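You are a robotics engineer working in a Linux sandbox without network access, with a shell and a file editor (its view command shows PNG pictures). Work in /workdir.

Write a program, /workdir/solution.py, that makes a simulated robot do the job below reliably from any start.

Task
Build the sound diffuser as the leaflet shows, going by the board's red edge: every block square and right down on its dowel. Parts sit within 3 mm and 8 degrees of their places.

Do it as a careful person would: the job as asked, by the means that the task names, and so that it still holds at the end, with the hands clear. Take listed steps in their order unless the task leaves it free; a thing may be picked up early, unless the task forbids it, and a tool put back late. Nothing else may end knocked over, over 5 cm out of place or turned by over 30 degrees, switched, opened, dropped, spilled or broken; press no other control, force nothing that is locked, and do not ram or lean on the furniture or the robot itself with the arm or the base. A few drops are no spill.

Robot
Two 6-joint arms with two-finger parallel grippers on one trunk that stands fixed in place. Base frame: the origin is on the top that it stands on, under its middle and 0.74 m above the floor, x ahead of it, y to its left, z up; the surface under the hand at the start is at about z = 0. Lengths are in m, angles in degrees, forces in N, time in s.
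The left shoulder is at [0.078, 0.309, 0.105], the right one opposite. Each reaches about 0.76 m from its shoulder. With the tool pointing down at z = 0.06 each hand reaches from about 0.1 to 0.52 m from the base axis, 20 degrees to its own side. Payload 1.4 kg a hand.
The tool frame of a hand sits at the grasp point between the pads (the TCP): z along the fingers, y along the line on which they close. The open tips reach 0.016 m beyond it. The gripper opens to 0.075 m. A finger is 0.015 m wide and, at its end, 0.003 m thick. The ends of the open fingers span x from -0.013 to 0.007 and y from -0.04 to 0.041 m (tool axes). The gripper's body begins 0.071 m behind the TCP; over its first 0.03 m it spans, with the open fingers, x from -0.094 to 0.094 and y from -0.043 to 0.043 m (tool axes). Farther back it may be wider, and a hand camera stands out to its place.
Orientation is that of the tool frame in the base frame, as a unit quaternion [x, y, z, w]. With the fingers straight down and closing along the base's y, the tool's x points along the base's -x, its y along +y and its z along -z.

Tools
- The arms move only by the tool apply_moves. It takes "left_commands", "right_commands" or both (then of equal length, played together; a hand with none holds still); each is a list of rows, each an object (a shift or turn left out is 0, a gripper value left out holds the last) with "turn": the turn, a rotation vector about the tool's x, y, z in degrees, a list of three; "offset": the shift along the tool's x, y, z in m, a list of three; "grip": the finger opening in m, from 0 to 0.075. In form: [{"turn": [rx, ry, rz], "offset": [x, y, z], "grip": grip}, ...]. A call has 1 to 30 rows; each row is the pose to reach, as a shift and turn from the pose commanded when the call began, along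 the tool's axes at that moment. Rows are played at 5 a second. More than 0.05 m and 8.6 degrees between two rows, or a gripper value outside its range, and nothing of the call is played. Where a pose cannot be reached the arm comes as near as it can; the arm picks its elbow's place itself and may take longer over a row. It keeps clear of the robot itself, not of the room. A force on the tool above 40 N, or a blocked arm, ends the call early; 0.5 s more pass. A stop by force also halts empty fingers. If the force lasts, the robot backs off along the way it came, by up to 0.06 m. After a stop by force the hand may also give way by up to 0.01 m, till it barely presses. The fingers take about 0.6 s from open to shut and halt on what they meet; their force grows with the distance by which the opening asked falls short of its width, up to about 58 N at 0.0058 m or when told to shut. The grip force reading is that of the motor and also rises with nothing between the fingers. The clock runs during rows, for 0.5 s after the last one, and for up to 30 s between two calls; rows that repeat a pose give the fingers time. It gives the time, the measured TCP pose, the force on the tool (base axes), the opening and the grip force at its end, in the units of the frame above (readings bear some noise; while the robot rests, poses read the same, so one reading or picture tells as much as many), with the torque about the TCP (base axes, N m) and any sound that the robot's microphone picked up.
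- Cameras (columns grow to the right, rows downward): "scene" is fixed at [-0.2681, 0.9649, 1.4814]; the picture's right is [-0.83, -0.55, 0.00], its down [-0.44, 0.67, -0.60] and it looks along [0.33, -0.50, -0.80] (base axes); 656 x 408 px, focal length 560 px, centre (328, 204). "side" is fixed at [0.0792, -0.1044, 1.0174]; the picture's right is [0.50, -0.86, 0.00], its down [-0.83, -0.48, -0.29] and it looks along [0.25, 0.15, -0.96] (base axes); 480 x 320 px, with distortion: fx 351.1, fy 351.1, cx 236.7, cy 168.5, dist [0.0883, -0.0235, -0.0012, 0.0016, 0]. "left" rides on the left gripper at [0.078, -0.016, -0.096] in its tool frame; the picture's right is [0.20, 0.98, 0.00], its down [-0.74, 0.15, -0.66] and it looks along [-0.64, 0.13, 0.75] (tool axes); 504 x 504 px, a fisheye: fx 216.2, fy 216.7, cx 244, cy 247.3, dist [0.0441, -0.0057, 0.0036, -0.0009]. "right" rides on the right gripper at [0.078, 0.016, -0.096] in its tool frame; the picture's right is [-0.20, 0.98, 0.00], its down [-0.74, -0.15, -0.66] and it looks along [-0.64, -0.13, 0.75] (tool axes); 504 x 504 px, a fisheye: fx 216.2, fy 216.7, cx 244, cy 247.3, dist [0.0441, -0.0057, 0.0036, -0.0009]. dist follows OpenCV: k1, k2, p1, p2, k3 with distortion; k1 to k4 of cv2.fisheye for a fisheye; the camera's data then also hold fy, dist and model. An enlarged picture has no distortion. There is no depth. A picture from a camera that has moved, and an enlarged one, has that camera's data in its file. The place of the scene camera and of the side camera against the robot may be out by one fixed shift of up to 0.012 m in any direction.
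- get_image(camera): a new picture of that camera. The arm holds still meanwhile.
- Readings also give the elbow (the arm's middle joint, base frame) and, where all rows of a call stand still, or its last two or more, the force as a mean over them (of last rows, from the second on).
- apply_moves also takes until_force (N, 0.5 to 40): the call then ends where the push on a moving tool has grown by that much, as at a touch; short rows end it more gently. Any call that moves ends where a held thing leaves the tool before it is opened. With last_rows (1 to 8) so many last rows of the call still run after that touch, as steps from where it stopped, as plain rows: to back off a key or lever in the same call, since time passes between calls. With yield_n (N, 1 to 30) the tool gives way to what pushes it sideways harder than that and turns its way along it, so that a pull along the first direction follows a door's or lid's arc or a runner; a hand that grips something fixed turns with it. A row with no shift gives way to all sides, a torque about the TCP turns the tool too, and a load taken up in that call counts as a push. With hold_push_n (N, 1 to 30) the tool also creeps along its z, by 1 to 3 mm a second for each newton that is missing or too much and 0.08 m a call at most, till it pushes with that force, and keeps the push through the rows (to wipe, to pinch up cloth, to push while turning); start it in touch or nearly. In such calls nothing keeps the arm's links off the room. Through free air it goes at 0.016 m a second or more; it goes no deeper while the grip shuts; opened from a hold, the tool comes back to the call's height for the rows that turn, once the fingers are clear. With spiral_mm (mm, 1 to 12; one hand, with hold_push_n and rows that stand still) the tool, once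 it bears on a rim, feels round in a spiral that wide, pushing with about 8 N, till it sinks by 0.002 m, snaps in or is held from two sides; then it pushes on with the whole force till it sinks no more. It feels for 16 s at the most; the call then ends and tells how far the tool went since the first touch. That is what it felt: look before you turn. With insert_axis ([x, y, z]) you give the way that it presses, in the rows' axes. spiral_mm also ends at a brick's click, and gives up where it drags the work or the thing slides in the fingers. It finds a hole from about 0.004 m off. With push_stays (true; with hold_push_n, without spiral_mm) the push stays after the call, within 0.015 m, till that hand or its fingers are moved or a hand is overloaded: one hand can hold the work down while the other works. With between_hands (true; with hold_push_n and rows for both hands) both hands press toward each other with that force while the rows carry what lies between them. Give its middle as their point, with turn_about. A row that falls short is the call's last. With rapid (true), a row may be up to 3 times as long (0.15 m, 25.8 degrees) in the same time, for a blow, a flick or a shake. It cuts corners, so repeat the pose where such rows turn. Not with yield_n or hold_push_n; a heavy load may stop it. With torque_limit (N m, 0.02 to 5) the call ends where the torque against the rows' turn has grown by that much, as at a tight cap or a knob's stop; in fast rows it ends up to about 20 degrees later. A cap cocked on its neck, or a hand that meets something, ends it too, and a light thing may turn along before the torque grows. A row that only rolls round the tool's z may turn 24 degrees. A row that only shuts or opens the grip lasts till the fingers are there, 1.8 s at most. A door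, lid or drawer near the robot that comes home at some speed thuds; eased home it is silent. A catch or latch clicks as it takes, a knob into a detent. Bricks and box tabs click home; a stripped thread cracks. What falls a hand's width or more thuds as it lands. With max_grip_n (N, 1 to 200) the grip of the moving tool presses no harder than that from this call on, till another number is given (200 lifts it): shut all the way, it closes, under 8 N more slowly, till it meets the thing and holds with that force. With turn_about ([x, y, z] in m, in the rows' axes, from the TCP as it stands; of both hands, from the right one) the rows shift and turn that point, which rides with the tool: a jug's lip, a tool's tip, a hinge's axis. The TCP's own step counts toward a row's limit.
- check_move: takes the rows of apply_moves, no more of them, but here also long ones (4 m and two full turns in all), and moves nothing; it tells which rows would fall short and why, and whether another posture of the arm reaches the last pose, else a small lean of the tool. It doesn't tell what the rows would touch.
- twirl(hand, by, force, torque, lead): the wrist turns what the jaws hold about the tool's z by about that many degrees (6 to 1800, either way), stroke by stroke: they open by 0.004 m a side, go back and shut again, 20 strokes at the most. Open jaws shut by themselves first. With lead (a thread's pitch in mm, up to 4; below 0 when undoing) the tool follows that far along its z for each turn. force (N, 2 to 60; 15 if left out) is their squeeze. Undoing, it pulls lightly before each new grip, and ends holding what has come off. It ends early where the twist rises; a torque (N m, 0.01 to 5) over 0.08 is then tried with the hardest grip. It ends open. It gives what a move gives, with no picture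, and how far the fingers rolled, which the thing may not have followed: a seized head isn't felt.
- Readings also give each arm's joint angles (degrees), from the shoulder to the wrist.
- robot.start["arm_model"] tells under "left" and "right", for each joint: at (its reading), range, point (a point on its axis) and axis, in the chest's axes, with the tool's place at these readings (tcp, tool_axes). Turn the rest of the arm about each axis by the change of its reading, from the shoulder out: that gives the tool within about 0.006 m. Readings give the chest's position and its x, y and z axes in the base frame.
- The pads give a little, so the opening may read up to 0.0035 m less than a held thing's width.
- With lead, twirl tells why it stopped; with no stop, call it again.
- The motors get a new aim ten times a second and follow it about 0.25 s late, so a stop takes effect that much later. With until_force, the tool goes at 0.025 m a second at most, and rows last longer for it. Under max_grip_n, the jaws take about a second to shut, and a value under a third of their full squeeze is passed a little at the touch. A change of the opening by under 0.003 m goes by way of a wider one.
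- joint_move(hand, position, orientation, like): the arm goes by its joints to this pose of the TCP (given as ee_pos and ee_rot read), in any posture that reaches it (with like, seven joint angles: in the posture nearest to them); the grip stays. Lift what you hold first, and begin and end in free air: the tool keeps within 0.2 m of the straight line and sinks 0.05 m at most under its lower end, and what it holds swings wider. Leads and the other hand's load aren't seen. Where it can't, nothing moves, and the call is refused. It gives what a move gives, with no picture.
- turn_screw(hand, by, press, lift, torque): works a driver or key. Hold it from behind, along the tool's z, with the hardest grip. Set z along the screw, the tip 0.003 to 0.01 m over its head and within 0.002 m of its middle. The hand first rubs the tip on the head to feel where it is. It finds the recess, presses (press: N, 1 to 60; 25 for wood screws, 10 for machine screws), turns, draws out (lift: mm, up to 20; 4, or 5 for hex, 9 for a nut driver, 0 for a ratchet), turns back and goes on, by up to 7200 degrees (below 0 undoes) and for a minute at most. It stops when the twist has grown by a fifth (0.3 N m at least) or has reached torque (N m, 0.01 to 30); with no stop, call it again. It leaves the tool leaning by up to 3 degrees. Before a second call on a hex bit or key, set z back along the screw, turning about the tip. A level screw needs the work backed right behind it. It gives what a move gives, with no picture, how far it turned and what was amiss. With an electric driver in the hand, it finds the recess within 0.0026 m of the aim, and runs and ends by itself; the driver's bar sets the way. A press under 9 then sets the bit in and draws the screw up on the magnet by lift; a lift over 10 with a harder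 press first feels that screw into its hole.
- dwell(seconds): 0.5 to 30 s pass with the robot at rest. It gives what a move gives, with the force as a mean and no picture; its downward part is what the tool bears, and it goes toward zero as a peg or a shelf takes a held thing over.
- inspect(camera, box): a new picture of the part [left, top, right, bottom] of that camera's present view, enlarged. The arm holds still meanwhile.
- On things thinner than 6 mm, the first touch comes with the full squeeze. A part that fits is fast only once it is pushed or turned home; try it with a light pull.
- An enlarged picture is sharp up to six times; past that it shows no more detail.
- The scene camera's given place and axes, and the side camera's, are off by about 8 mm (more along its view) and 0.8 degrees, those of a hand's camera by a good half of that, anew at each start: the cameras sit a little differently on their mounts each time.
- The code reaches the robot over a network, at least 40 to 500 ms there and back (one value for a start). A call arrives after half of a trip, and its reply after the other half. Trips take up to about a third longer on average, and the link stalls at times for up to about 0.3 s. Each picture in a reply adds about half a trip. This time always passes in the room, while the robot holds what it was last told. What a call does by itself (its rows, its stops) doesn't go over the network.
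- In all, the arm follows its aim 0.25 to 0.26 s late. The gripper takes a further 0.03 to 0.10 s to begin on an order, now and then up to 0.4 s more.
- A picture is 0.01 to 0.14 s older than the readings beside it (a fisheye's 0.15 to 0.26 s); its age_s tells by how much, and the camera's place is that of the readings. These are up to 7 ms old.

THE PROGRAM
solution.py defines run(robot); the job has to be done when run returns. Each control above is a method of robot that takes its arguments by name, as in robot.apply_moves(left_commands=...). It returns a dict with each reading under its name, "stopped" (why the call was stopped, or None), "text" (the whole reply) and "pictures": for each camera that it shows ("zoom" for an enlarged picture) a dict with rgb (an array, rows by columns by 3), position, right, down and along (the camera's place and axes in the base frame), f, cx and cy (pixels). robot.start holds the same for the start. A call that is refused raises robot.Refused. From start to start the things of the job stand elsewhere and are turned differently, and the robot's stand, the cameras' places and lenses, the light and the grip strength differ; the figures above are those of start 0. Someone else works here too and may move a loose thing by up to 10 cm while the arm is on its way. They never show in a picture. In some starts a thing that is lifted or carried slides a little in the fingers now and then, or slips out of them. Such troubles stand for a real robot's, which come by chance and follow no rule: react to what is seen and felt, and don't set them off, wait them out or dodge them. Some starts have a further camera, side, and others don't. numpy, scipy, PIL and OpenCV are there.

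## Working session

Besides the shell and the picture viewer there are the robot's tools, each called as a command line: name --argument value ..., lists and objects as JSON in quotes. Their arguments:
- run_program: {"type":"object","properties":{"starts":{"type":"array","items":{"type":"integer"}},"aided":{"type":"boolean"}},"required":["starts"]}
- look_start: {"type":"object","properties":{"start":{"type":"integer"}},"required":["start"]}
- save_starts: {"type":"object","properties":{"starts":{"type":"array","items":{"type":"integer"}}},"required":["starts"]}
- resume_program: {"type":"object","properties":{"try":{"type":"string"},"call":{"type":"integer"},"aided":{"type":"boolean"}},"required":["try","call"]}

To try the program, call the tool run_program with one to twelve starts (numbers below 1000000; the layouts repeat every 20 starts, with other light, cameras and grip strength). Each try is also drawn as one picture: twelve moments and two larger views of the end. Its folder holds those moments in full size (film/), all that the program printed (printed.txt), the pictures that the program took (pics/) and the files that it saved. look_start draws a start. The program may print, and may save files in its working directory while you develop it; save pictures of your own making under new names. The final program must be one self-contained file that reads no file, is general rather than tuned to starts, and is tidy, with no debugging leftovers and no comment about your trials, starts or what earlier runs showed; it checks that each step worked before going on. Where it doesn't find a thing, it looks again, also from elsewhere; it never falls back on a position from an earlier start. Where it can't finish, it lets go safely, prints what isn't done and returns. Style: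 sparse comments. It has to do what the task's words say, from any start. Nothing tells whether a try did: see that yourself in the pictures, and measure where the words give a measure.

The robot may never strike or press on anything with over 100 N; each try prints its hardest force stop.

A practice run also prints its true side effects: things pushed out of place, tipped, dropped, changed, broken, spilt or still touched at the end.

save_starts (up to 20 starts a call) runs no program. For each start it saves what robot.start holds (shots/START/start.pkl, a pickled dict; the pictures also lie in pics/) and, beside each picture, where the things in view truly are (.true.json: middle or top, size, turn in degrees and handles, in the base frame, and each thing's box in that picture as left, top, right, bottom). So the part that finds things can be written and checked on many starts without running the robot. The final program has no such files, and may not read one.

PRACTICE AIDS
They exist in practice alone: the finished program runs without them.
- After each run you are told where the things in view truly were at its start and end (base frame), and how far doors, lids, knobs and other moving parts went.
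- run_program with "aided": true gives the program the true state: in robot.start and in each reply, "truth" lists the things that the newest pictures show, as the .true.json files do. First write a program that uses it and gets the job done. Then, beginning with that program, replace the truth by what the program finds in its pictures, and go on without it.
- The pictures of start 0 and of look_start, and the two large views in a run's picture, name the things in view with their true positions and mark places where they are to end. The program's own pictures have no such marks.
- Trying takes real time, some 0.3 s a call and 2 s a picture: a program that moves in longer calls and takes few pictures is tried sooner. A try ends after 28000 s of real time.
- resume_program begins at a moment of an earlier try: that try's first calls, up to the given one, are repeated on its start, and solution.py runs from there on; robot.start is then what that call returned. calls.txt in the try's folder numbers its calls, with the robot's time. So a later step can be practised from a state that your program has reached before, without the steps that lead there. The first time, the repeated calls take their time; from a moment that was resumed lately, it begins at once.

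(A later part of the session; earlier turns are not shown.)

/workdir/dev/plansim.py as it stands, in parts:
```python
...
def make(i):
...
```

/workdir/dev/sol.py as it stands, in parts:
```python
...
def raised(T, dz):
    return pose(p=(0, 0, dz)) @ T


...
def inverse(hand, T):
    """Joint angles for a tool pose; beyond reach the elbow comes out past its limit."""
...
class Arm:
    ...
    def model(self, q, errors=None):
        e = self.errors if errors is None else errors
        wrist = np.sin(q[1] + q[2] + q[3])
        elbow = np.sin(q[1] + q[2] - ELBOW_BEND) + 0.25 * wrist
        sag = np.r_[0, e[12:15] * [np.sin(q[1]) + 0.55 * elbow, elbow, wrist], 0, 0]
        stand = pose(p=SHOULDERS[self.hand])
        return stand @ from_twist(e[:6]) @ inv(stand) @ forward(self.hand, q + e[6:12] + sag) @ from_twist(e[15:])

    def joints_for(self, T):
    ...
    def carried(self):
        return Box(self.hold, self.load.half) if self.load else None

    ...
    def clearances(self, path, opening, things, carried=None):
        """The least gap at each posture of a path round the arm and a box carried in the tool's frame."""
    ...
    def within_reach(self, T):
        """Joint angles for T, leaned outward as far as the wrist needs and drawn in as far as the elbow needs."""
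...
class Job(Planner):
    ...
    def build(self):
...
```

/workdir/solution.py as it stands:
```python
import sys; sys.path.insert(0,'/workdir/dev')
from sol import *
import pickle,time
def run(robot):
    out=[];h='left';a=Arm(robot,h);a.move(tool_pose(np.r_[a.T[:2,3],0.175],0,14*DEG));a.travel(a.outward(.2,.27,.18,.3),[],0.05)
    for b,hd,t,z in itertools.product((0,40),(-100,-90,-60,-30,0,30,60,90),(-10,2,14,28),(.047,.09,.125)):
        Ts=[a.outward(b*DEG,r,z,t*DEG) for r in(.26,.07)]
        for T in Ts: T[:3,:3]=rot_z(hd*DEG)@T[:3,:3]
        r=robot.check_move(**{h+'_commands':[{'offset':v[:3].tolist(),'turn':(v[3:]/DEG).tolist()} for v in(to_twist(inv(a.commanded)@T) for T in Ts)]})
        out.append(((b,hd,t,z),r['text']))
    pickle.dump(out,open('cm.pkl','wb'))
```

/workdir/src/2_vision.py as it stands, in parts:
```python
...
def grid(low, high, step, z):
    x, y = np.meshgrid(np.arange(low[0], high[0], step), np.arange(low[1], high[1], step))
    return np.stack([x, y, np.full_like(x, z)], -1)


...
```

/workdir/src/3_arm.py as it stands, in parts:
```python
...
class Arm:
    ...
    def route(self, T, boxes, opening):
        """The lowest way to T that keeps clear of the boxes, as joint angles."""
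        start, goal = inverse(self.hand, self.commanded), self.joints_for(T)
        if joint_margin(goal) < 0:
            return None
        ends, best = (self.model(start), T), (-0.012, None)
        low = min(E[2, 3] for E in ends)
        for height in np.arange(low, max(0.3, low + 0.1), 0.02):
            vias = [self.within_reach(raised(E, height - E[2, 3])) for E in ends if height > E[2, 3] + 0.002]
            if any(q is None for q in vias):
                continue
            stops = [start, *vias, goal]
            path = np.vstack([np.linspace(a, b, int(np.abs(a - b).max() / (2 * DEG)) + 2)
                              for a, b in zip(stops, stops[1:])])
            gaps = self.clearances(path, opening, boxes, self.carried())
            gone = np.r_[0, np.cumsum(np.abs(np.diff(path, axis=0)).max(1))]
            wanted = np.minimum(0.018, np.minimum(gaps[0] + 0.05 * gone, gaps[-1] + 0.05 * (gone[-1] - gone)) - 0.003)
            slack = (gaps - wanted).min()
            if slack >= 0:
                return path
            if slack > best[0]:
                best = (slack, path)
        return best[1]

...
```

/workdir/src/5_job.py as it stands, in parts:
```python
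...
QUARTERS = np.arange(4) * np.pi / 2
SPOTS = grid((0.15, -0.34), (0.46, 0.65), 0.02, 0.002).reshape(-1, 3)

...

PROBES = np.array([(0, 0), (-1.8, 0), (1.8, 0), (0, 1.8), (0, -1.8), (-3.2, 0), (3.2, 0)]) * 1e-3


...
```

```bash
cd /workdir && cat src/4_scene.py; cat dev/harness.py dev/mk.sh dev/build.py dev/plansim.py dev/st.py
```

```text
# ---------------------------------------------------------------- what stands where

RINGS = {"left": (70, 35, -5, -45), "right": (-10, 25, 60)}
PARKED = {"left": 50 * DEG, "right": -15 * DEG}
ROBOT = [Post(np.zeros(2), 0.05, 1.0)] + [Post(shoulder, 0.062, 0.15) for shoulder in SHOULDERS.values()]
UNSEEN = Box(pose(p=(0.6, 0, 0)), (0.45, 1.0, 0.115))


class Scene:
    """Finds the board, the leaflet and the blocks with the hands' cameras and keeps track of them."""

    def __init__(self, robot):
        self.arms = [Arm(robot, hand) for hand in SHOULDERS]
        self.board = self.plan = self.leaflet = self.clutter = self.active = None
        self.blocks = []
        robot.job = self  # DBG

    def board_box(self, top=BOARD_TOP):
        return Box(raised(self.board, top / 2), (*BOARD_HALF, top / 2))

    def placed(self):
        return {block.cell: block for block in self.blocks if block.cell}

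    def open_cells(self):
        return [cell for cell in CELLS if cell not in self.placed()]

    def resting(self, without=None):
        return [block for block in self.blocks if block not in (without, *(arm.load for arm in self.arms))]

    def loose(self):
        return [block for block in self.resting() if not block.cell]

    def missing(self):
        have = [block.kind for block in self.blocks]
        return [kind for kind in range(4) if list(self.plan.values()).count(kind) > have.count(kind)]

    def obstacles(self, without=None):
        things = ROBOT + [self.leaflet] * bool(self.leaflet)
        if not self.clutter:
            return things + [UNSEEN]
        dowels = [Post(apply(self.board, CELLS[cell]), DOWEL_RADIUS, BOARD_TOP + DOWEL) for cell in self.open_cells()]
        return things + [self.board_box(), self.clutter] + dowels + self.resting(without)

    def park(self, arm):
        arm.travel(arm.outward(PARKED[arm.hand], 0.2, 0.23, 28 * DEG), self.obstacles())

    def use(self, arm):
        if self.active not in (None, arm):
            self.park(self.active)
        self.active = arm

    def view_from(self, arm, T):
        self.use(arm)
        arm.travel(T, self.obstacles())
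        return arm.look()

    def is_clear(self, arm, T, gap=0.025):
        q = arm.joints_for(T)
        return (joint_margin(q) > 4 * DEG
                and arm.clearances([q], arm.opening, self.obstacles(), arm.carried())[0] > gap)

    def vantage(self, arm, point, turn):
        """A pose from which the hand's camera looks down on the point, if there is one."""
        heading = arm.bearing(point) + turn
        for back, z, tilt in itertools.product((0.07, 0.12, 0.02, 0.18, 0.25), (0.19, 0.23, 0.27), (26, 34, 42)):
            T = tool_pose(np.r_[point[:2] - back * rot_z(heading)[:2, 0], z], heading, tilt * DEG)
            if self.is_clear(arm, T):
                return T
        return None

    def look_round(self, point, turns=(-30, 30)):
        arm = next((arm for arm in self.arms if arm.load), None) or min(
            self.arms, key=lambda arm: norm(point - SHOULDERS[arm.hand]) - 0.08 * (arm is self.active))
        vantages = (self.vantage(arm, point, turn * DEG) for turn in turns)
        return [self.view_from(arm, T) for T in vantages if T is not None]

    # The first look round

    def survey(self):
        for arm in self.arms:
            arm.move(tool_pose(np.r_[arm.T[:2, 3], 0.175], heading_of(arm.T), 14 * DEG), grip=WIDE_OPEN)
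        self.park(self.arms[0])
        views = []
        for arm in self.arms[::-1]:
            ring = [self.view_from(arm, arm.outward(b * DEG, 0.2, 0.23, 28 * DEG)) for b in RINGS[arm.hand]]
            if not arm.find_fingers(ring):
                ring += [self.view_from(arm, arm.outward(b * DEG, 0.24, 0.19, 18 * DEG)) for b in RINGS[arm.hand]]
                arm.find_fingers(ring)
            views += ring
        for view in views:
            view.arm.locate(view)
        page, H = self.read_leaflet(views)
        self.leaflet = leaflet_box(page, H)
        views += self.find_board(views)
        for arm in self.arms:
            views += [self.view_from(arm, T) for T in self.board_vantages(arm)]
        self.calibrate(views)
        page.arm.locate(page)
        self.leaflet = leaflet_box(page, H)
        hints = self.take_stock(views)
        self.search(hints + [np.array([0.35, y, 0]) for y in (0.5, 0.65, -0.15, -0.3)])
        self.clutter = Cloud(clutter(views, self.blocks, self.board_box(), (0.08, -0.42), (0.52, 0.72)))

    def read_leaflet(self, views):
        for arm in self.arms:
            sheets = [(box, view) for view in views if view.arm is arm for box in sheet_boxes(view)]
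            spots = [((r - l) * (b - t), v.eye + 0.4 * v.rays(((l + r) / 2, (t + b) / 2))) for (l, t, r, b), v in sheets]
            bearing = arm.bearing(max((spot for spot in spots if spot[1][0] > 0.35), key=lambda spot: spot[0],
                                      default=(0, np.array([0.5, 0, 0])))[1])
            for turn, radius in ((0, 0.24), (-12, 0.2), (12, 0.26), (-30, 0.24), (30, 0.24)):
                T = arm.outward(np.clip(bearing + turn * DEG, -1, 1), radius, 0.25, 50 * DEG)
                for l, t, r, b in sheet_boxes(self.view_from(arm, T)):
                    page = arm.zoom((max(l - 8, 0), max(t - 8, 0), min(r + 8, 503), min(b + 8, 503)))
                    self.plan, H = read_plan(page)
                    if self.plan:
                        print("  plan", ["".join("KOGW"[self.plan[i, j]] for i in range(6)) for j in (2, 1, 0)])  # DBG
                        return page, H
        raise Trouble("the leaflet's plan could not be read")

    @staticmethod
    def sight_bare_board(view):
        score, T = find_bare_board(view)
        fit = fit_bare_board(view, T, spread(15, 4), (14, 8, 4, 2)) if score > 0.3 else None
        return fit if fit and fit.support > 0.94 and fit.count > 50 else None

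    def find_board(self, views):
        more = []
        others = [(arm, arm.outward(b * DEG, 0.27, 0.26, 30 * DEG)) for arm in self.arms for b in (-50, -20, 15, 50)]
        while True:
            fits = [fit for fit in map(self.sight_bare_board, more[-1:] or views) if fit]
            if fits:
                self.board = levelled(max(fits, key=lambda fit: fit.count).T)
                return more
            if not others:
                raise Trouble("the board was not found")
            more.append(self.view_from(*others.pop(0)))

    def board_vantages(self, arm, count=6):
        """Postures as unlike each other as can be, all with the board in view."""
        rng = np.random.default_rng(0)
        top = apply(self.board, grid(-BOARD_HALF, BOARD_HALF + 0.01, 0.055, BOARD_TOP).reshape(-1, 3))
        options = []
        for tried in range(6000):
            T = arm.outward(*rng.uniform((-1.5, 0.15, 0.17, 0.14), (1.5, 0.5, 0.3, 0.73)))
            T[:3, :3] = rot_z(rng.uniform(-0.9, 0.9)) @ T[:3, :3]
            rays = unit(apply(inv(T @ arm.mount), top))
            if (((rays[:, 2] > 0.5) & (rays[:, 1] < -0.12)).mean() > 0.85 and T[0, 3] > 0.14
                    and norm(T[:3, 3] - self.board[:3, 3]) < 0.33 + 0.1 * (tried > 4000) and self.is_clear(arm, T, 0.03)):
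                options.append(T)
            if len(options) >= (80 if tried < 3000 else 20):
                break
        if not options:
            return []
        joints = np.array([arm.joints_for(T) for T in options])
        chosen = [0]
        for _ in range(count):
            chosen.append(norm(joints[:, None] - joints[chosen]).min(1).argmax())
        return [options[i] for i in sorted(set(chosen[1:]), key=lambda i: joints[i, 0])]

    def calibrate(self, views):
        """Learns each arm's errors and each camera's colour cast from the views of the bare board."""
        cells = np.array(list(CELLS.values()))
        for rough in (True, False):
            near = [view for view in views
                    if view.shows(apply(self.board, cells)).mean() > 0.6 and norm(view.eye - self.board[:3, 3]) < 0.56]
            fits = [self.sight_bare_board(view) if rough else fit_bare_board(view, self.board, spread(5, 1.5), (6, 3, 2))
                    for view in near]
            sightings = [(view, inv(view.T) @ fit.T, fit.cov) for view, fit in zip(near, fits) if fit and fit.support > 0.85]
            if len(sightings) < 4:
                raise Trouble("the board was not seen well enough")
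            self.board, residuals = calibrate(self.arms, sightings, self.board)
            print("  calibration", "".join(v.arm.hand[0] for v, _, _ in sightings), residuals.max().round(1))  # DBG
            for arm in self.arms:
                wood = [sample(view.smooth, view.to_pixels(apply(seen, cells + [0.02, 0.02, 0])))
                        for view, seen, _ in sightings if view.arm is arm]
                if wood:
                    colour = np.median(np.vstack(wood), 0)
                    arm.balance = arm.balance * np.exp([0.15, 0, -0.34]) * colour[1] / colour
            for view in views:
                view.arm.locate(view)
                view.set_balance(view.arm.balance)

    # Finding blocks

    def take_stock(self, views):
        """Adds missing blocks that stand in the views, and gives the places that are worth a closer look."""
        judge, found = Judge(views, self.resting()), []
        for kind in self.missing() if views else ():
            for place in standing_candidates(views, kind, (0.08, -0.5), (0.64, 0.82)):
                judge.views = nearest_views(views, np.r_[place, HEIGHTS[kind]], (), 4)
                if (judge.views and all(post.distance(np.r_[place, 0]) > 0.03 for post in ROBOT)
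                        and all(box.distance(np.r_[place, 0.01]) > 0.005 for box in [self.board_box()] + self.resting())):
                    found.append((*judge.standing(kind, np.r_[place, HEIGHTS[kind] / 2 + 0.003], 0.015), kind))
        hints = []
        for score, fit, kind in sorted(found, key=lambda f: -f[0]):
            block = Block(kind, levelled(fit.T, fit.T[2, 3]))
            if score > 0.28 and block.gap(self.resting()) > -0.005:
                if score > 0.47 and fit.support > 0.68 and kind in self.missing():
                    self.blocks.append(block)
                else:
                    hints.append(block.middle * [1, 1, 0])
        print("  stock", len(self.blocks), self.missing(), len(hints))  # DBG
        return hints

    def search(self, points):
        """Looks round each of these points in turn while blocks are missing."""
        looked = []
        for point in points:
            if not self.missing():
                return
            if any(norm(point - other) < 0.09 for other in looked):
                continue
            looked.append(point)
            views, known = self.look_round(point, (-50, 0, 50)), list(self.blocks)
            if len(views) < 3:
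                views += self.look_round(point, (25, -25))
            self.forget_absent(views)
            self.take_stock(views)
            for kind in self.missing() if len(views) > 1 else ():
                while kind in self.missing() and self.add_fallen(views, kind, point):
                    pass
            for block in self.blocks:
                if block not in known:
                    block.fallen = True
                    self.find_hole(views, block)

    def add_fallen(self, views, kind, point):
        score, fit = Judge(views, self.resting() + [self.board_box(BOARD_TOP - 0.003)]).anyhow(kind, point, 0.16)
        print("  fallen", NAMES[kind], round(score, 2), fit and (round(float(fit.support), 2), fit.count, fit.T[:3, 3].round(3), fit.T[:3, 2].round(2)))  # DBG
        if score < 0.45 or fit.support < 0.7:
            return False
        block = Block(kind, fit.T if fit.T[2, 2] > 0 else fit.T @ pose(rot_x(np.pi)))
        if block.gap(self.resting() + ROBOT) < -0.007:
            return False
        self.blocks.append(block)
        return True

    def find_hole(self, views, block):
        """Turns a fallen block's frame over if its hole shows at the other end, and tells whether it did."""
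        vote = hole_at_top(views, block, self.resting(block)) if block.fallen else 0
        if block.fallen: print("    hole vote", round(vote, 2))  # DBG
        if vote > 0:
            block.T = block.T @ pose(rot_x(np.pi))
        return vote > 0

    def forget_absent(self, views, within=0.4):
        """Strikes off the loose blocks that the views should show and do not."""
        gone = []
        for block in self.loose():
            near = [view for view in views if norm(view.eye - block.middle) < within]
            fits = [fit_block([view], block.kind, block.T, spread(2.5, (1, 1, 3)), self.resting(block)) for view in near]
            supports = [fit.support for fit in fits if fit.count > 30]
            if supports and max(supports) < 0.5:
                print("  absent", NAMES[block.kind], block.middle.round(3), np.round(supports, 2))  # DBG
                gone.append(block)
        self.blocks = [block for block in self.blocks if block not in gone]
        return gone

    # Close looks

    def assembly_marks(self, view, T, without=None):
        blocks = [Block(b.kind, T @ b.on_board) for b in self.placed().values() if b is not without]
        others = self.loose() + [without] * bool(without)
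        if view.arm.load:
            others.append(Block(view.arm.load.kind, view.T @ inv(view.arm.mount) @ view.arm.hold))
        marks = [unhidden(view, board_marks(view, T, self.open_cells()), blocks + others)]
        for block in blocks:
            marks.append(unhidden(view, box_marks(view, block.T, block.half, block.kind, feet=False),
                                  [b for b in blocks + others if b is not block]))
        return np.vstack(marks)

    def sight_board(self, view, without=None):
        """Finds the board, also if it was moved, and corrects the arm by it; tells whether it was seen."""
        def fit_from(T, mm, deg, reaches):
            cov = carry_spread(inv(T) @ view.T, CAMERA_SPREAD) + spread((mm, mm, 0), (0, 0, deg))
            return Fit([view], lambda v, P: self.assembly_marks(v, P, without), T, cov, reaches)

        fit = fit_from(self.board, 1.5, 0.6, (6, 3, 2))
        print("    board %.2f/%d" % (fit.support, fit.count), (fit.twist * MM_DEG).round(1))  # DBG
        if fit.support < 0.75 and fit.count:
            moved = moved_poses(view, self.board, self.assembly_marks(view, self.board, without))
            fit = max([fit] + [fit_from(T, 5, 3, (10, 5, 3, 2)) for T in moved], key=lambda f: f.support * (f.count > 50))
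            print("    board again %.2f/%d" % (fit.support, fit.count), (to_twist(inv(self.board) @ fit.T) * MM_DEG).round(1))  # DBG
        if fit.support < 0.65 or fit.count < 25:
            return False
        self.board = levelled(fit.T)
        for block in self.placed().values():
            block.T = self.board @ block.on_board
        view.arm.drift = self.board @ inv(fit.T) @ view.arm.drift
        view.T = self.board @ inv(fit.T) @ view.T
        return True

    def sight_load(self, view):
        """Finds how the block sits in the fingers, also if it slid; tells whether it was seen."""
        arm, kind, others = view.arm, view.arm.load.kind, self.resting()
        tool = view.T @ inv(arm.mount)

        def fit_from(hold, mm, deg, reaches):
            cov = carry_spread(inv(hold) @ pose(p=PAD), spread((mm, 0.8, mm), (0.4, deg, 0.4)))
            return fit_block([view], kind, tool @ hold, cov, others, reaches)

        fit = fit_from(arm.hold, 1.2, 0.3, (5, 3, 2))
        print("    load %.2f/%d" % (fit.support, fit.count), (fit.twist * MM_DEG).round(1))  # DBG
        if fit.support < 0.85 or abs(fit.twist[3:]).max() > 0.7 * DEG or norm(fit.twist[:3]) > 0.003:
            slides = poses([rot_y(a * DEG) for a in range(-36, 37, 2)], Box(pose(p=PAD), (0.016, 0, 0.02)).lattice((17, 1, 21)))
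            _, T = Judge([view], others).best(kind, tool @ slides @ pose(p=-PAD) @ arm.hold)
            slid = max((fit_from(hold, 3, 3, (6, 3, 2)) for hold in (arm.hold, inv(tool) @ T)), key=lambda f: f.support)
            print("    load again %.2f/%d" % (slid.support, slid.count), (to_twist(inv(tool @ arm.hold) @ slid.T) * MM_DEG).round(1))  # DBG
            if slid.support > fit.support + 0.05:
                fit = slid
        if fit.support > 0.6:
            arm.hold = inv(tool) @ fit.T
        return fit.support > 0.6

    def sight_block(self, view, block):
        """Finds a loose block near where it was; tells whether it was seen."""
        judge = Judge([view], self.resting(block))
        turns = [rot_z(a * DEG) @ block.T[:3, :3] for a in range(-12, 13, 4)]
        score, T = judge.best(block.kind, poses(turns, Box(pose(p=block.middle), (0.01, 0.01, 0.002)).lattice((11, 11, 3))))
        lean = 0.4 if block.T[2, 2] > 0.9995 else 2
        fit = judge.fit(block.kind, T, spread(2, (lean, lean, 4)))
        print("    block %.2f %.2f/%d" % (score, fit.support, fit.count), ((fit.T - block.T)[:3, 3] * 1e3).round(1))  # DBG
        if score < 0.38 or fit.support < 0.7:
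            return False
        block.T = levelled(fit.T, fit.T[2, 3]) if fit.T[2, 2] > 0.9995 else fit.T
        return True


import pickle,time,traceback,numpy as np
from rec import loadlog
class Stop(BaseException): pass
class Rec:
    """logs calls; may replay a prefix from an earlier log"""
    def __init__(s,robot,prefix=None,write=True):
        s._r=robot;s._p=prefix or [];s.n=0;s.start=prefix[0][2] if prefix else robot.start
        s.Refused=robot.Refused if robot else type('Refused',(Exception,),{})
        s._f=open('log.pkl','wb') if write else None;s._dump(('start',{},s.start));s.last=s.start;s.t=0
    def __reduce__(s): return (dict,())
    def _dump(s,x):
        if s._f: pickle.dump(x,s._f);s._f.flush()
    def __getattr__(s,n):
        if n.startswith('_'): raise AttributeError(n)
        def f(**k):
            s.n+=1
            if s.n<len(s._p):
                m,a,r=s._p[s.n]
                if m!=n or set(x for x in a if 'commands' in x)!=set(x for x in k if 'commands' in x): raise Stop('replay differs at %d: %s vs %s'%(s.n,m,n))
            elif s._r is None: raise Stop('end of log')
            else:
                t0=time.time()
                try: r=getattr(s._r,n)(**k);r['real']=time.time()-t0
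                except s.Refused as e: r={'refused':str(e)}
            if n=='get_image' and 'job' in s.__dict__: r['state']=pickle.dumps(s.job)
            s._dump((n,k,r))
            if 'refused' in r: raise s.Refused(r['refused'])
            s.last=r;s.t=r.get('t',s.t);return r
        return f
def go(robot,limit=99,resume=None,**over):
    import sol
    np.set_printoptions(suppress=True,linewidth=200)
    sol.LIMIT=limit;open('sol_used.txt','w').write(open(sol.__file__).read())
    for k,v in over.items(): setattr(sol,k,v)
    t0=time.time();c0=time.process_time()
    r=Rec(robot,loadlog('/workdir/runs/'+resume[0])[:resume[1]+1] if resume else None)
    try: sol.run(r)
    except Exception: traceback.print_exc(file=__import__('sys').stdout)
    print('calls',r.n,'sim',r.t,'real',round(time.time()-t0),'cpu',round(time.process_time()-c0))
#!/bin/bash
# usage: mk.sh "limit=2"
cd /workdir && python3 dev/build.py && cat > solution.py <<F
import sys; sys.path.insert(0,'/workdir/dev')
import harness
def run(robot): harness.go(robot,$1)
F
python3 -m pyflakes dev/sol.py 2>/dev/null || python3 -c "import sys;sys.path.insert(0,'/workdir/dev');import sol"
import glob,sys
src=''.join(open(f).read() for f in sorted(glob.glob('/workdir/src/*.py')))
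open('/workdir/dev/sol.py','w').write(src)
from st import *
import json,io,contextlib
sol.LIMIT=99
class Kin:
    Refused=type('R',(Exception,),{})
    def __init__(s,st):
        s.start=st;s.n=0;s.t=0;s.T={h:pose(Rotation.from_quat(st[h+'_ee_rot']).as_matrix(),st[h+'_ee_pos']) for h in SHOULDERS};s.w={h:.075 for h in SHOULDERS};s.mingap=1
    def apply_moves(s,**k):
        s.n+=1;h='left' if 'left_commands' in k else 'right';T0=P=s.T[h];a=[a for a in s.job.arms if a.hand==h][0]
        assert 0<len(k[h+'_commands'])<=30
        for r in k[h+'_commands']:
            T=T0@from_twist(np.r_[r['offset'],np.array(r['turn'])*DEG]);v=to_twist(inv(P)@T);P=T;s.t+=.2
            if norm(v[:3])>.05 or norm(v[3:])>8.6*DEG: raise s.Refused('long row %s'%(v*MM_DEG))
            if 'grip' in r: s.w[h]=max(r['grip'],.037)
            q=inverse(h,T);assert joint_margin(q)>-.02,q/DEG
            if a.load is None: s.mingap=min(s.mingap,a.clearances([q],s.w[h],[o for o in s.job.obstacles() if not(isinstance(o,Block) and o.distance(apply(T,PAD))<0.001)])[0])
        s.T[h]=T;s.t+=.7;q=inverse(h,T)/DEG;g=-1 if h=='left' else 1
        return {'stopped':None,h+'_ee_pos':T[:3,3],h+'_ee_rot':Rotation.from_matrix(T[:3,:3]).as_quat(),h+'_gripper_width':s.w[h],h+'_force':[0,0,0],h+'_joint angles':[g*q[0],q[1],0,q[2],q[3],90+g*q[4],g*q[5]]}
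class V: pass
class J(Job):
    def survey(s):
        for a in s.arms: a.look=lambda a=a:None;a.move(tool_pose(np.r_[a.T[:2,3],0.175],0,14*DEG));s.park(a)
    sight_block=sight_load=sight_board=check_seat=lambda *a:True
    forget_absent=find_hole=inspect_board=lambda *a:[]
    def recover(s): raise RuntimeError('trouble')
    def perform(s,m): s.moves.append(m);Job.perform(s,m)
def make(i):
    st=pickle.load(open('/workdir/shots/%d/start.pkl'%i,'rb'));tr={}
    tr=max((json.load(open(f)) for f in glob.glob('/workdir/shots/%d/pics/*.true.json'%i)),key=lambda t:len(str(t)))
    if isinstance(tr,dict): tr=[v for v in tr.values() if isinstance(v,list)][0]
    j=J(Kin(st));j.moves=[];B=[t for t in tr if 'board' in t['name']][0];j.board=pose(rot_z(B['yaw']*DEG),np.array(B['centre'])*[1,1,0])
    j.plan={(c,r):'KOGW'.index(['KGOWKG','WKGKWO','OWKGOW'][r][c]) for c,r in CELLS}
    j.blocks=[Block(NAMES.index(t['name'].split()[0]),pose(rot_z(t['yaw']*DEG),t['centre'])) for t in tr if 'block' in t['name']]
    rims=[]
    for sgn in(1,-1):
        P=np.array([b.middle for b in j.blocks if (b.middle[1]-j.board[1,3])*sgn>0]);c=np.median(P,0)
        if sgn<0: c[0]=np.median([b.middle[0]+(.074,0,0,-.074)[b.kind] for b in j.blocks if b.middle[1]<j.board[1,3]]);c[1]=np.sort(P[:,1])[2:4].mean()
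        for dy in((-.074,) if sgn>0 else(0,-.074)): j.blocks.append(Block(3,pose(p=(c[0]+.074,c[1]+dy,.0565))))
        rims+=[[c[0]+x,c[1]+y,.005] for t in np.arange(-.115,.115,.004) for x,y in((t,-.115),(t,.115),(-.115,t),(.115,t))]
    j.clutter=Cloud(np.array(rims))
    x=max(.47,j.board_box().lattice()[:,0].max()+.015)
    j.leaflet=Box(pose(rot_y(30*DEG),(x,j.board[1,3]-.03,0))@pose(p=(.03,0,.15)),(.036,.23,.17))
    if min(b.gap([j.leaflet]) for b in j.blocks)<.03: j.leaflet.T[0,3]+=.04
    return j
if __name__=='__main__':
  for i in map(int,sys.argv[1:]) if sys.argv[1:] else range(20):
    j=make(i);o=io.StringIO();t0=time.time();e=''
    try:
        with contextlib.redirect_stdout(o): j.build()
    except RuntimeError: e=[l for l in o.getvalue().split('\n') if 'TROUB' in l or l[:4] in('left','righ')][-2:]
    r=j.arms[0].robot
    print(i,len(j.blocks),len(j.placed()),''.join((m.arm.hand[0] if m.cell else m.arm.hand[0].upper()) for m in j.moves),'min merit %.2f gap %.1f'%(min([m.merit for m in j.moves]+[1]),r.mingap*1e3),r.n,round(r.t),'cpu',round(time.time()-t0),e)
import sys; sys.path.insert(0,'/workdir/dev')
from sol import *
import sol,pickle,glob,time
from rec import loadlog
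np.set_printoptions(precision=1,suppress=True,linewidth=200)
_L={}
def LOG(d):
    if d not in _L: _L.clear();_L[d]=loadlog(glob.glob('/workdir/runs/'+d+'*')[0])
    return _L[d]
def state(d,n):
    k,a,r=LOG(d)[n];job=pickle.loads(r['state']);arm=[x for x in job.arms if x.hand==a['camera']][0]
    return job,arm,arm.adopt(View(r['pictures'][arm.hand],arm.balance))
def looks(d,lo=0,hi=10**6): return [n for n,l in enumerate(LOG(d)) if l[0]=='get_image' and lo<=n<=hi]
def draw(view,sets,box=(110,20,390,300),z=1.6,gain=1.4):
    l,t,r,b=box
    im=cv2.resize(np.clip(view.rgb[t:b,l:r,::-1]*gain,0,255).astype(np.uint8),None,fx=z,fy=z,interpolation=cv2.INTER_CUBIC)
    for m,c in zip(sets,((0,255,255),(255,0,255),(255,255,0),(0,0,255),(255,255,255))):
        for u in view.project(m[:,:3]): cv2.circle(im,tuple((((u-[l,t]+.5)*z-.5)*8).astype(int)),5,c,-1,cv2.LINE_AA,3)
    return im[::-1,::-1]
def save(ims,cols=3):
    ims=list(ims)+[0*ims[0]]*(-len(ims)%cols if len(ims)>cols else 0)
    cv2.imwrite('/workdir/v/m.png',np.vstack([np.hstack(ims[i:i+cols]) for i in range(0,len(ims),cols)]))
```

```bash
cd /workdir && cat dev/p3.py && python3 dev/build.py && cd dev && python3 plansim.py 5 && python3 p3.py 5
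```

```text
from plansim import *
for i in map(int,sys.argv[1:]):
    j=make(i)
    try:
        with contextlib.redirect_stdout(io.StringIO()): j.build()
    except RuntimeError: pass
    if not j.open_cells(): continue
    k=min(j.plan[c] for c in j.open_cells());a=j.arms[0]
    if k==0 and i!=18: b=[b for b in j.loose() if b.kind==0][0];rise=.05
    else: c=j.open_cells()[0];b=Block(k,j.seat(c,0));rise=j.rim(c)+HOVER
    th=j.obstacles(b);print(i,b.middle.round(3).tolist(),rise)
    for side in QUARTERS:
        o=[]
        for t in range(-18,55,8):
            T=b.T@inv(hold_for(b,side,t*DEG));q=[a.joints_for(raised(T,z)) for z in(0,rise)];M=np.minimum(q-JOINT_LOW,JOINT_HIGH-q).min(0)
            B=np.array([a.balls(x,OPEN) for x in np.linspace(*q,4)]);G=np.array([x.distance(B[...,:3])-B[...,3] for x in th]).min(1);w=np.unravel_index(G.argmin(),G.shape)
            o.append('%d:q%d=%d,%s%d=%d'%(t,M.argmin(),M.min()/DEG,type(th[w[0]]).__name__[0],w[1],G.min()*1e3))
        if abs(wrap(heading_of(T)-a.bearing(b.middle)))<2.2: print('  ',round(heading_of(T)/DEG),' '.join(o))
5 18 17 rllllrlllrlllrlllRl min merit 0.52 gap 5.2 212 411 cpu 7 ['left tall [0.2 0.  0.1] -22 38 (4, 1) -74 38 merit 0.76 friction 0.0 call 206', '  TROUBLE there is no clear way call 212']
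5 [0.356, 0.119, 0.074] 0.11599999999999999Traceback (most recent call last):
  File "/workdir/dev/p3.py", line 16, in <module>
    B=np.array([a.balls(x,OPEN) for x in np.linspace(*q,4)]);G=np.array([x.distance(B[...,:3])-B[...,3] for x in th]).min(1);w=np.unravel_index(G.argmin(),G.shape)
                ^^^^^^^
AttributeError: 'Arm' object has no attribute 'balls'
```

```bash
cd /workdir/dev && cat > p4.py <<'E'
from plansim import *
j=make(5)
orig=Arm.route
def route(self,T,boxes,opening):
    r=orig(self,T,boxes,opening)
    if r is None:
        start, goal = inverse(self.hand, self.commanded), self.joints_for(T)
        print(start/DEG,goal/DEG,file=sys.stderr)
        ends=(self.model(start),T);low=min(E[2,3] for E in ends)
        for height in np.arange(low, max(0.3, low + 0.1), 0.02):
            vias = [self.within_reach(raised(E, height - E[2, 3])) for E in ends if height > E[2, 3] + 0.002]
            if any(q is None for q in vias): print(height,'none',file=sys.stderr);continue
            stops = [start, *vias, goal]
            path = np.vstack([np.linspace(a, b, int(np.abs(a - b).max() / (2 * DEG)) + 2) for a, b in zip(stops, stops[1:])])
            G=[self.clearances(path, opening, [b], self.carried()) for b in boxes]
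            print(round(height,3),(np.min(G,0)*1e3).round().astype(int).tolist(),type(boxes[np.min(G,1).argmin()]).__name__,np.min(G,1).argmin(),file=sys.stderr)
    return r
Arm.route=route
try:
    with contextlib.redirect_stdout(io.StringIO()): j.build()
except RuntimeError: pass
E
python3 p4.py
```

```text
[-76.3  -9.3 117.8  46.9 -30.  -47.6] [-21.8   2.2  79.9  72.3  29.1  45.5]
0.119 [9, 14, 19, 23, 24, 25, 27, 29, 30, 32, 34, 36, 38, 36, 35, 34, 34, 34, 34, 35, 32, 29, 27, 25, 21, 17, 13, 9, 5, 1, 1, 1, 1, 1, -1, -3, -1, 2, 5, 5, 6, 6, 6, 5, 6, 7, 9, 12] Block 18
0.139 [9, 9, 9, 9, 9, 14, 19, 25, 30, 35, 41, 46, 47, 49, 50, 49, 47, 47, 46, 45, 45, 45, 42, 40, 37, 33, 30, 26, 22, 18, 14, 11, 7, 3, 2, 2, 3, 3, 0, 1, 4, 4, 4, 4, 5, 5, 5, 5, 6, 7, 9, 12] Block 18
0.159 [9, 9, 9, 9, 9, 9, 9, 14, 19, 25, 30, 36, 41, 47, 53, 59, 61, 60, 59, 58, 58, 55, 52, 48, 45, 41, 38, 34, 30, 27, 23, 19, 15, 12, 8, 5, 4, 4, 4, 4, 4, 4, 3, 3, 3, 3, 4, 5, 5, 5, 7, 8, 10, 12] Block 21
0.179 [9, 9, 8, 8, 8, 8, 8, 9, 9, 9, 14, 20, 25, 30, 36, 42, 47, 53, 59, 64, 64, 64, 62, 58, 55, 52, 48, 45, 42, 38, 35, 31, 27, 24, 20, 16, 12, 9, 6, 5, 6, 4, 3, 3, 3, 3, 3, 3, 3, 3, 5, 5, 6, 8, 9, 10, 12] Block 21
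0.199 [9, 9, 8, 8, 8, 8, 8, 8, 8, 9, 9, 9, 14, 20, 25, 30, 36, 42, 47, 53, 59, 64, 64, 64, 62, 59, 55, 52, 49, 45, 42, 38, 35, 31, 28, 24, 21, 18, 15, 12, 11, 11, 7, 3, 3, 2, 2, 2, 2, 2, 2, 3, 5, 6, 7, 8, 9, 10, 12] Block 21
0.219 [9, 8, 8, 7, 7, 7, 7, 7, 7, 7, 7, 8, 8, 9, 9, 14, 20, 25, 31, 36, 42, 47, 53, 59, 64, 64, 65, 63, 60, 57, 54, 50, 47, 44, 41, 37, 34, 31, 28, 25, 22, 20, 18, 17, 12, 8, 3, 2, 2, 2, 2, 3, 3, 4, 5, 7, 7, 8, 9, 10, 11, 12] Block 21
0.239 [9, 8, 8, 7, 7, 6, 6, 6, 6, 6, 6, 6, 7, 7, 8, 8, 9, 9, 14, 20, 25, 31, 36, 42, 47, 53, 59, 65, 65, 65, 65, 64, 61, 58, 55, 52, 49, 45, 42, 39, 36, 34, 31, 29, 27, 23, 18, 14, 10, 7, 6, 6, 6, 6, 6, 6, 7, 7, 9, 9, 9, 10, 11, 11, 12] Post 0
0.259 [9, 8, 7, 7, 6, 6, 5, 5, 5, 5, 5, 5, 5, 5, 5, 6, 6, 7, 7, 8, 9, 9, 14, 20, 25, 31, 36, 42, 47, 53, 59, 65, 65, 65, 65, 65, 65, 65, 65, 64, 62, 59, 56, 52, 49, 46, 43, 40, 37, 35, 32, 30, 28, 27, 27, 27, 27, 28, 28, 28, 28, 29, 30, 30, 31, 31, 32, 33, 33, 33, 28, 23, 17, 12] Post 0
0.279 [9, 8, 7, 6, 6, 5, 5, 4, 4, 4, 3, 3, 3, 3, 4, 4, 4, 5, 5, 6, 6, 7, 8, 9, 9, 14, 20, 25, 31, 36, 42, 47, 53, 59, 65, 65, 65, 65, 65, 65, 65, 65, 65, 65, 65, 65, 64, 61, 59, 56, 54, 52, 50, 49, 48, 48, 47, 47, 47, 47, 48, 48, 48, 48, 48, 49, 50, 51, 51, 52, 52, 53, 53, 49, 44, 40, 35, 31, 26, 21, 16, 12] Post 0
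0.299 [9, 8, 7, 6, 5, 5, 4, 4, 3, 3, 3, 3, 3, 3, 3, 3, 3, 3, 4, 4, 5, 6, 7, 7, 9, 10, 10, 15, 20, 26, 31, 37, 42, 48, 54, 60, 65, 65, 65, 65, 65, 65, 65, 65, 65, 65, 65, 65, 65, 65, 65, 65, 65, 65, 65, 65, 65, 65, 65, 65, 65, 65, 65, 65, 65, 65, 65, 64, 64, 64, 64, 64, 64, 64, 64, 64, 61, 55, 49, 43, 37, 31, 25, 18, 12] Post 0
```

```bash
cd /workdir && python3 - <<'E'
import re
p='src/3_arm.py';s=open(p).read()
s=s.replace('''(self.model(start), T), (-0.012, None)''','''(self.model(start), T), (np.inf, None)''')
s=s.replace('''            slack = (gaps - wanted).min()
            if slack >= 0:
                return path
            if slack > best[0]:
                best = (slack, path)
''','''            if (gaps >= wanted).all():
                return path
            risk = np.exp(-gaps / 0.003).sum()
            if risk < best[0] and gaps.min() > min(gaps[0], gaps[-1], 0.004) - 0.003:
                best = (risk, path)
''')
open(p,'w').write(s)
p='src/5_job.py';s=open(p).read()
line='PROBES = np.array([(0, 0), (-1.8, 0), (1.8, 0), (0, 1.8), (0, -1.8), (-3.2, 0), (3.2, 0)]) * 1e-3\n'
s=s.replace(line+'\n\n','')
s=s.replace('SPOTS = grid(','# Shifts at which a block is offered to its dowel, one after another.\n'+line+'SPOTS = grid(')
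open(p,'w').write(s)
E
cat > dev/final.py <<'E'
import glob,re,subprocess
src=''.join(open(f).read() for f in sorted(glob.glob('/workdir/src/*.py')))
src='\n'.join(l for l in src.split('\n') if not l.rstrip().endswith('# DBG'))
src=re.sub(r'\n{4,}','\n\n\n',src)
src=re.sub(r'\n{3,}(?= )','\n\n',src)
open('/workdir/solution.py','w').write(src.rstrip()+'\n')
compile(src,'s','exec')
print(len(src.split('\n')),'lines; long:',[i+1 for i,l in enumerate(src.split('\n')) if len(l)>120])
E
dev/mk.sh "limit=99" && cd dev && python3 plansim.py 5 1 3 14
```

```text
5 18 18 rllllrlllrlllrlllRl min merit 0.52 gap 5.2 218 424 cpu 7 
1 18 18 rllllrlllrlllllllRl min merit 0.65 gap 5.2 216 418 cpu 7 
3 18 18 rllllrllrrrllrrllRl min merit 0.46 gap 2.3 218 421 cpu 10 
14 18 18 rllllrlllrrllrllRlRl min merit 0.57 gap 5.2 229 440 cpu 9 
```

run_program --starts '[2]' --aided true

```text
start 2: the program ran to its end; ended at 550 s after 369 calls; force stops 0; side effects: none; picture: runs/013_start2/film.png
truly, at the start (base frame, m): diffuser board middle [0.265, 0.16, 0.018], turned -83.0 degrees; short diffuser block middle [0.237, 0.567, 0.019], turned -90.0 degrees; short diffuser block middle [0.235, -0.075, 0.019], turned -90.0 degrees; short diffuser block middle [0.234, 0.495, 0.019], turned -94.0 degrees; short diffuser block middle [0.239, -0.151, 0.019], turned -91.0 degrees; short diffuser block middle [0.238, 0.422, 0.019], turned -87.0 degrees; medium diffuser block middle [0.239, -0.224, 0.032], turned -89.0 degrees; medium diffuser block middle [0.307, 0.567, 0.032], turned -90.0 degrees; medium diffuser block middle [0.311, -0.074, 0.032], turned -93.0 degrees; medium diffuser block middle [0.31, 0.494, 0.032], turned -92.0 degrees; long diffuser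 block middle [0.313, -0.149, 0.044], turned -93.0 degrees; long diffuser block middle [0.307, 0.421, 0.044], turned -90.0 degrees; long diffuser block middle [0.311, -0.221, 0.044], turned -90.0 degrees; long diffuser block middle [0.381, 0.567, 0.044], turned -93.0 degrees; tall diffuser block middle [0.383, -0.075, 0.057], turned -87.0 degrees; tall diffuser block middle [0.381, 0.496, 0.057], turned -88.0 degrees
truly, at the end (base frame, m): diffuser board middle [0.265, 0.16, 0.018], turned -83.0 degrees; short diffuser block middle [0.218, 0.258, 0.036], turned 97.0 degrees; short diffuser block middle [0.264, 0.222, 0.036], turned 7.0 degrees; short diffuser block middle [0.273, 0.14, 0.036], turned -173.0 degrees; short diffuser block middle [0.237, 0.095, 0.036], turned 7.0 degrees; short diffuser block middle [0.309, 0.186, 0.036], turned -83.0 degrees; medium diffuser block middle [0.282, 0.059, 0.049], turned 7.0 degrees; medium diffuser block middle [0.318, 0.104, 0.049], turned -173.0 degrees; medium diffuser block middle [0.228, 0.176, 0.049], turned 7.0 degrees; medium diffuser block middle [0.3, 0.267, 0.049], turned -83.0 degrees; long diffuser block middle [0.223, 0.217, 0.061], turned 7.0 degrees; long diffuser block middle [0.314, 0.145, 0.061], turned -83.0 degrees; long diffuser block middle [0.242, 0.054, 0.061], turned 7.0 degrees; long diffuser block middle [0.269, 0.181, 0.061], turned -83.0 degrees; tall diffuser block middle [0.259, 0.263, 0.074], turned -83.0 degrees; tall diffuser block middle [0.305, 0.227, 0.074], turned -83.0 degrees
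324
    block 0.50 0.94/91 [ 0.7  0.6 -1.4]
    gripped 0.0372 [ 0.7  0.7 -1.   0.1 -0.1  0.1]
    board 0.93/247 [ 1.9 -0.7 -0.3  0.1 -0.4 -0.3]
    load 0.94/87 [-0.1 -0.1  2.6 -0.   0.1  0. ]
    hover    [ -0.8   2.9 116.4] [0.5 1.  0.2] [-1.  -0.3 -1.3]
    rim      [ -0.4   1.3 108.8] [ 0.1  0.1 -0. ] [-1.7  0.6 -2.7]
    between  [ 0.7 -1.5 19.4] [-0.1 -0.2 -0. ] [0.7 0.7 0.5]
    board 0.86/320 [-0.2  0.   0.1 -0.3  0.  -0.3]
    load 0.92/67 [-0.5 -0.2  0.2 -0.2 -0.2  0. ]
    dowel    [ 0.1 -0.2 18.3] [-0.1 -0.  -0.2] [-0.5 -0.1 -1.2]
    STOP left stopped in row 7 (left hand): the force on the tool changed by as much as was asked; the commanded pose now lies on the row's line, as far along as the tool got
    touch    [ 0.  -1.1  0.6] [-0.  -0.4 -0. ] [-1.6  1.5  0.6]
    home     [-0.4 -2.1 -0.3] [-0.  -0.6  0.1] [-0.7  2.9 13.5]
    board 0.87/346 [ 0.3 -0.1  0.7  0.  -0.   0. ]
    placed 0.82/75 [-0.8  0.   0.4 -0.  -0.3  1.8]
left tall [0.393 0.494 0.057] 0 38 (1, 2) 6 38 merit 0.80 friction 1.6 call 345
    block 0.57 0.96/92 [-0.8 -1.1  1. ]
    gripped 0.0372 [ 0.6 -0.2 -0.6 -0.2  0.1 -0. ]
    board 0.93/345 [-2.1  0.9  0.6  0.  -0.1  0.5]
    load 1.00/88 [-0.3  0.2 -0.3  0.1  0.3  0. ]
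    hover    [ -0.2  -4.  113.7] [ 0.5  0.5 -0.8] [ 1.2 -0.4 -2.5]
    rim      [  0.9   0.7 107.9] [0.  0.  0.4] [-2.  -1.5 -0.4]
    between  [ 0.3  2.8 20.3] [-0.   0.   0.4] [ 1.3 -2.   0.5]
    board 0.91/463 [-0.2  0.7  0.   0.1  0.2  0.3]
    load 0.97/48 [ 0.   0.1 -0.   0.1  0.2  0. ]
    dowel    [ 0.  -0.5 17.4] [-0.1 -0.  -0.2] [0.2 0.2 0.8]
    home     [ 1.9 -0.9 -1.1] [ 0.1 -0.2  0. ] [-2.1  0.3  9.9]
    board 0.85/430 [ 1.2 -0.6  0.1 -0.1 -0.  -0.3]
    placed 0.98/58 [-0.5 -0.1  0.   0.2 -0.4  1.4]
    board 0.93/599 [-0.8 -0.7  0.1  0.1 -0.2 -0.2]
    board 0.93/560 [ 0.4  0.2  0.3  0.3 -0.  -0. ]
    placed 1.00/49 [-0.1 -0.1 -0.3 -0.2 -0.  -0.3]
    placed 0.91/32 [ 0.2  0.  -1.1 -0.  -0.1  0.4]
    placed 0.94/64 [ 0.1  0.1  0.1 -0.2  0.   0.6]
    placed 0.97/80 [-0.2  0.5  0.4 -0.  -0.2  0.5]
    placed 1.00/26 [ 0.2 -0.1  0.1 -0.1 -0.   0.1]
    placed 0.97/53 [ 0.1 -0.5 -0.1 -0.1  0.  -0.1]
    placed 0.99/28 [ 0.2 -0.   0.  -0.1  0.  -1.3]
    placed 0.93/59 [-0.   0.3 -1.4 -0.   0.1  0.4]
    placed 1.00/42 [ 0.1  0.4 -0.3 -0.1 -0.   0.2]
    placed 0.97/31 [-0.2 -0.1  0.4  0.1  0.1 -0.3]
    placed 0.96/73 [ 0.3  0.3  0.5 -0.1  0.1 -0.1]
    placed 0.92/39 [-0.   0.5  0.1 -0.1 -0.1  1.1]
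calls 369 sim 550.2 real 1042 cpu 40
```

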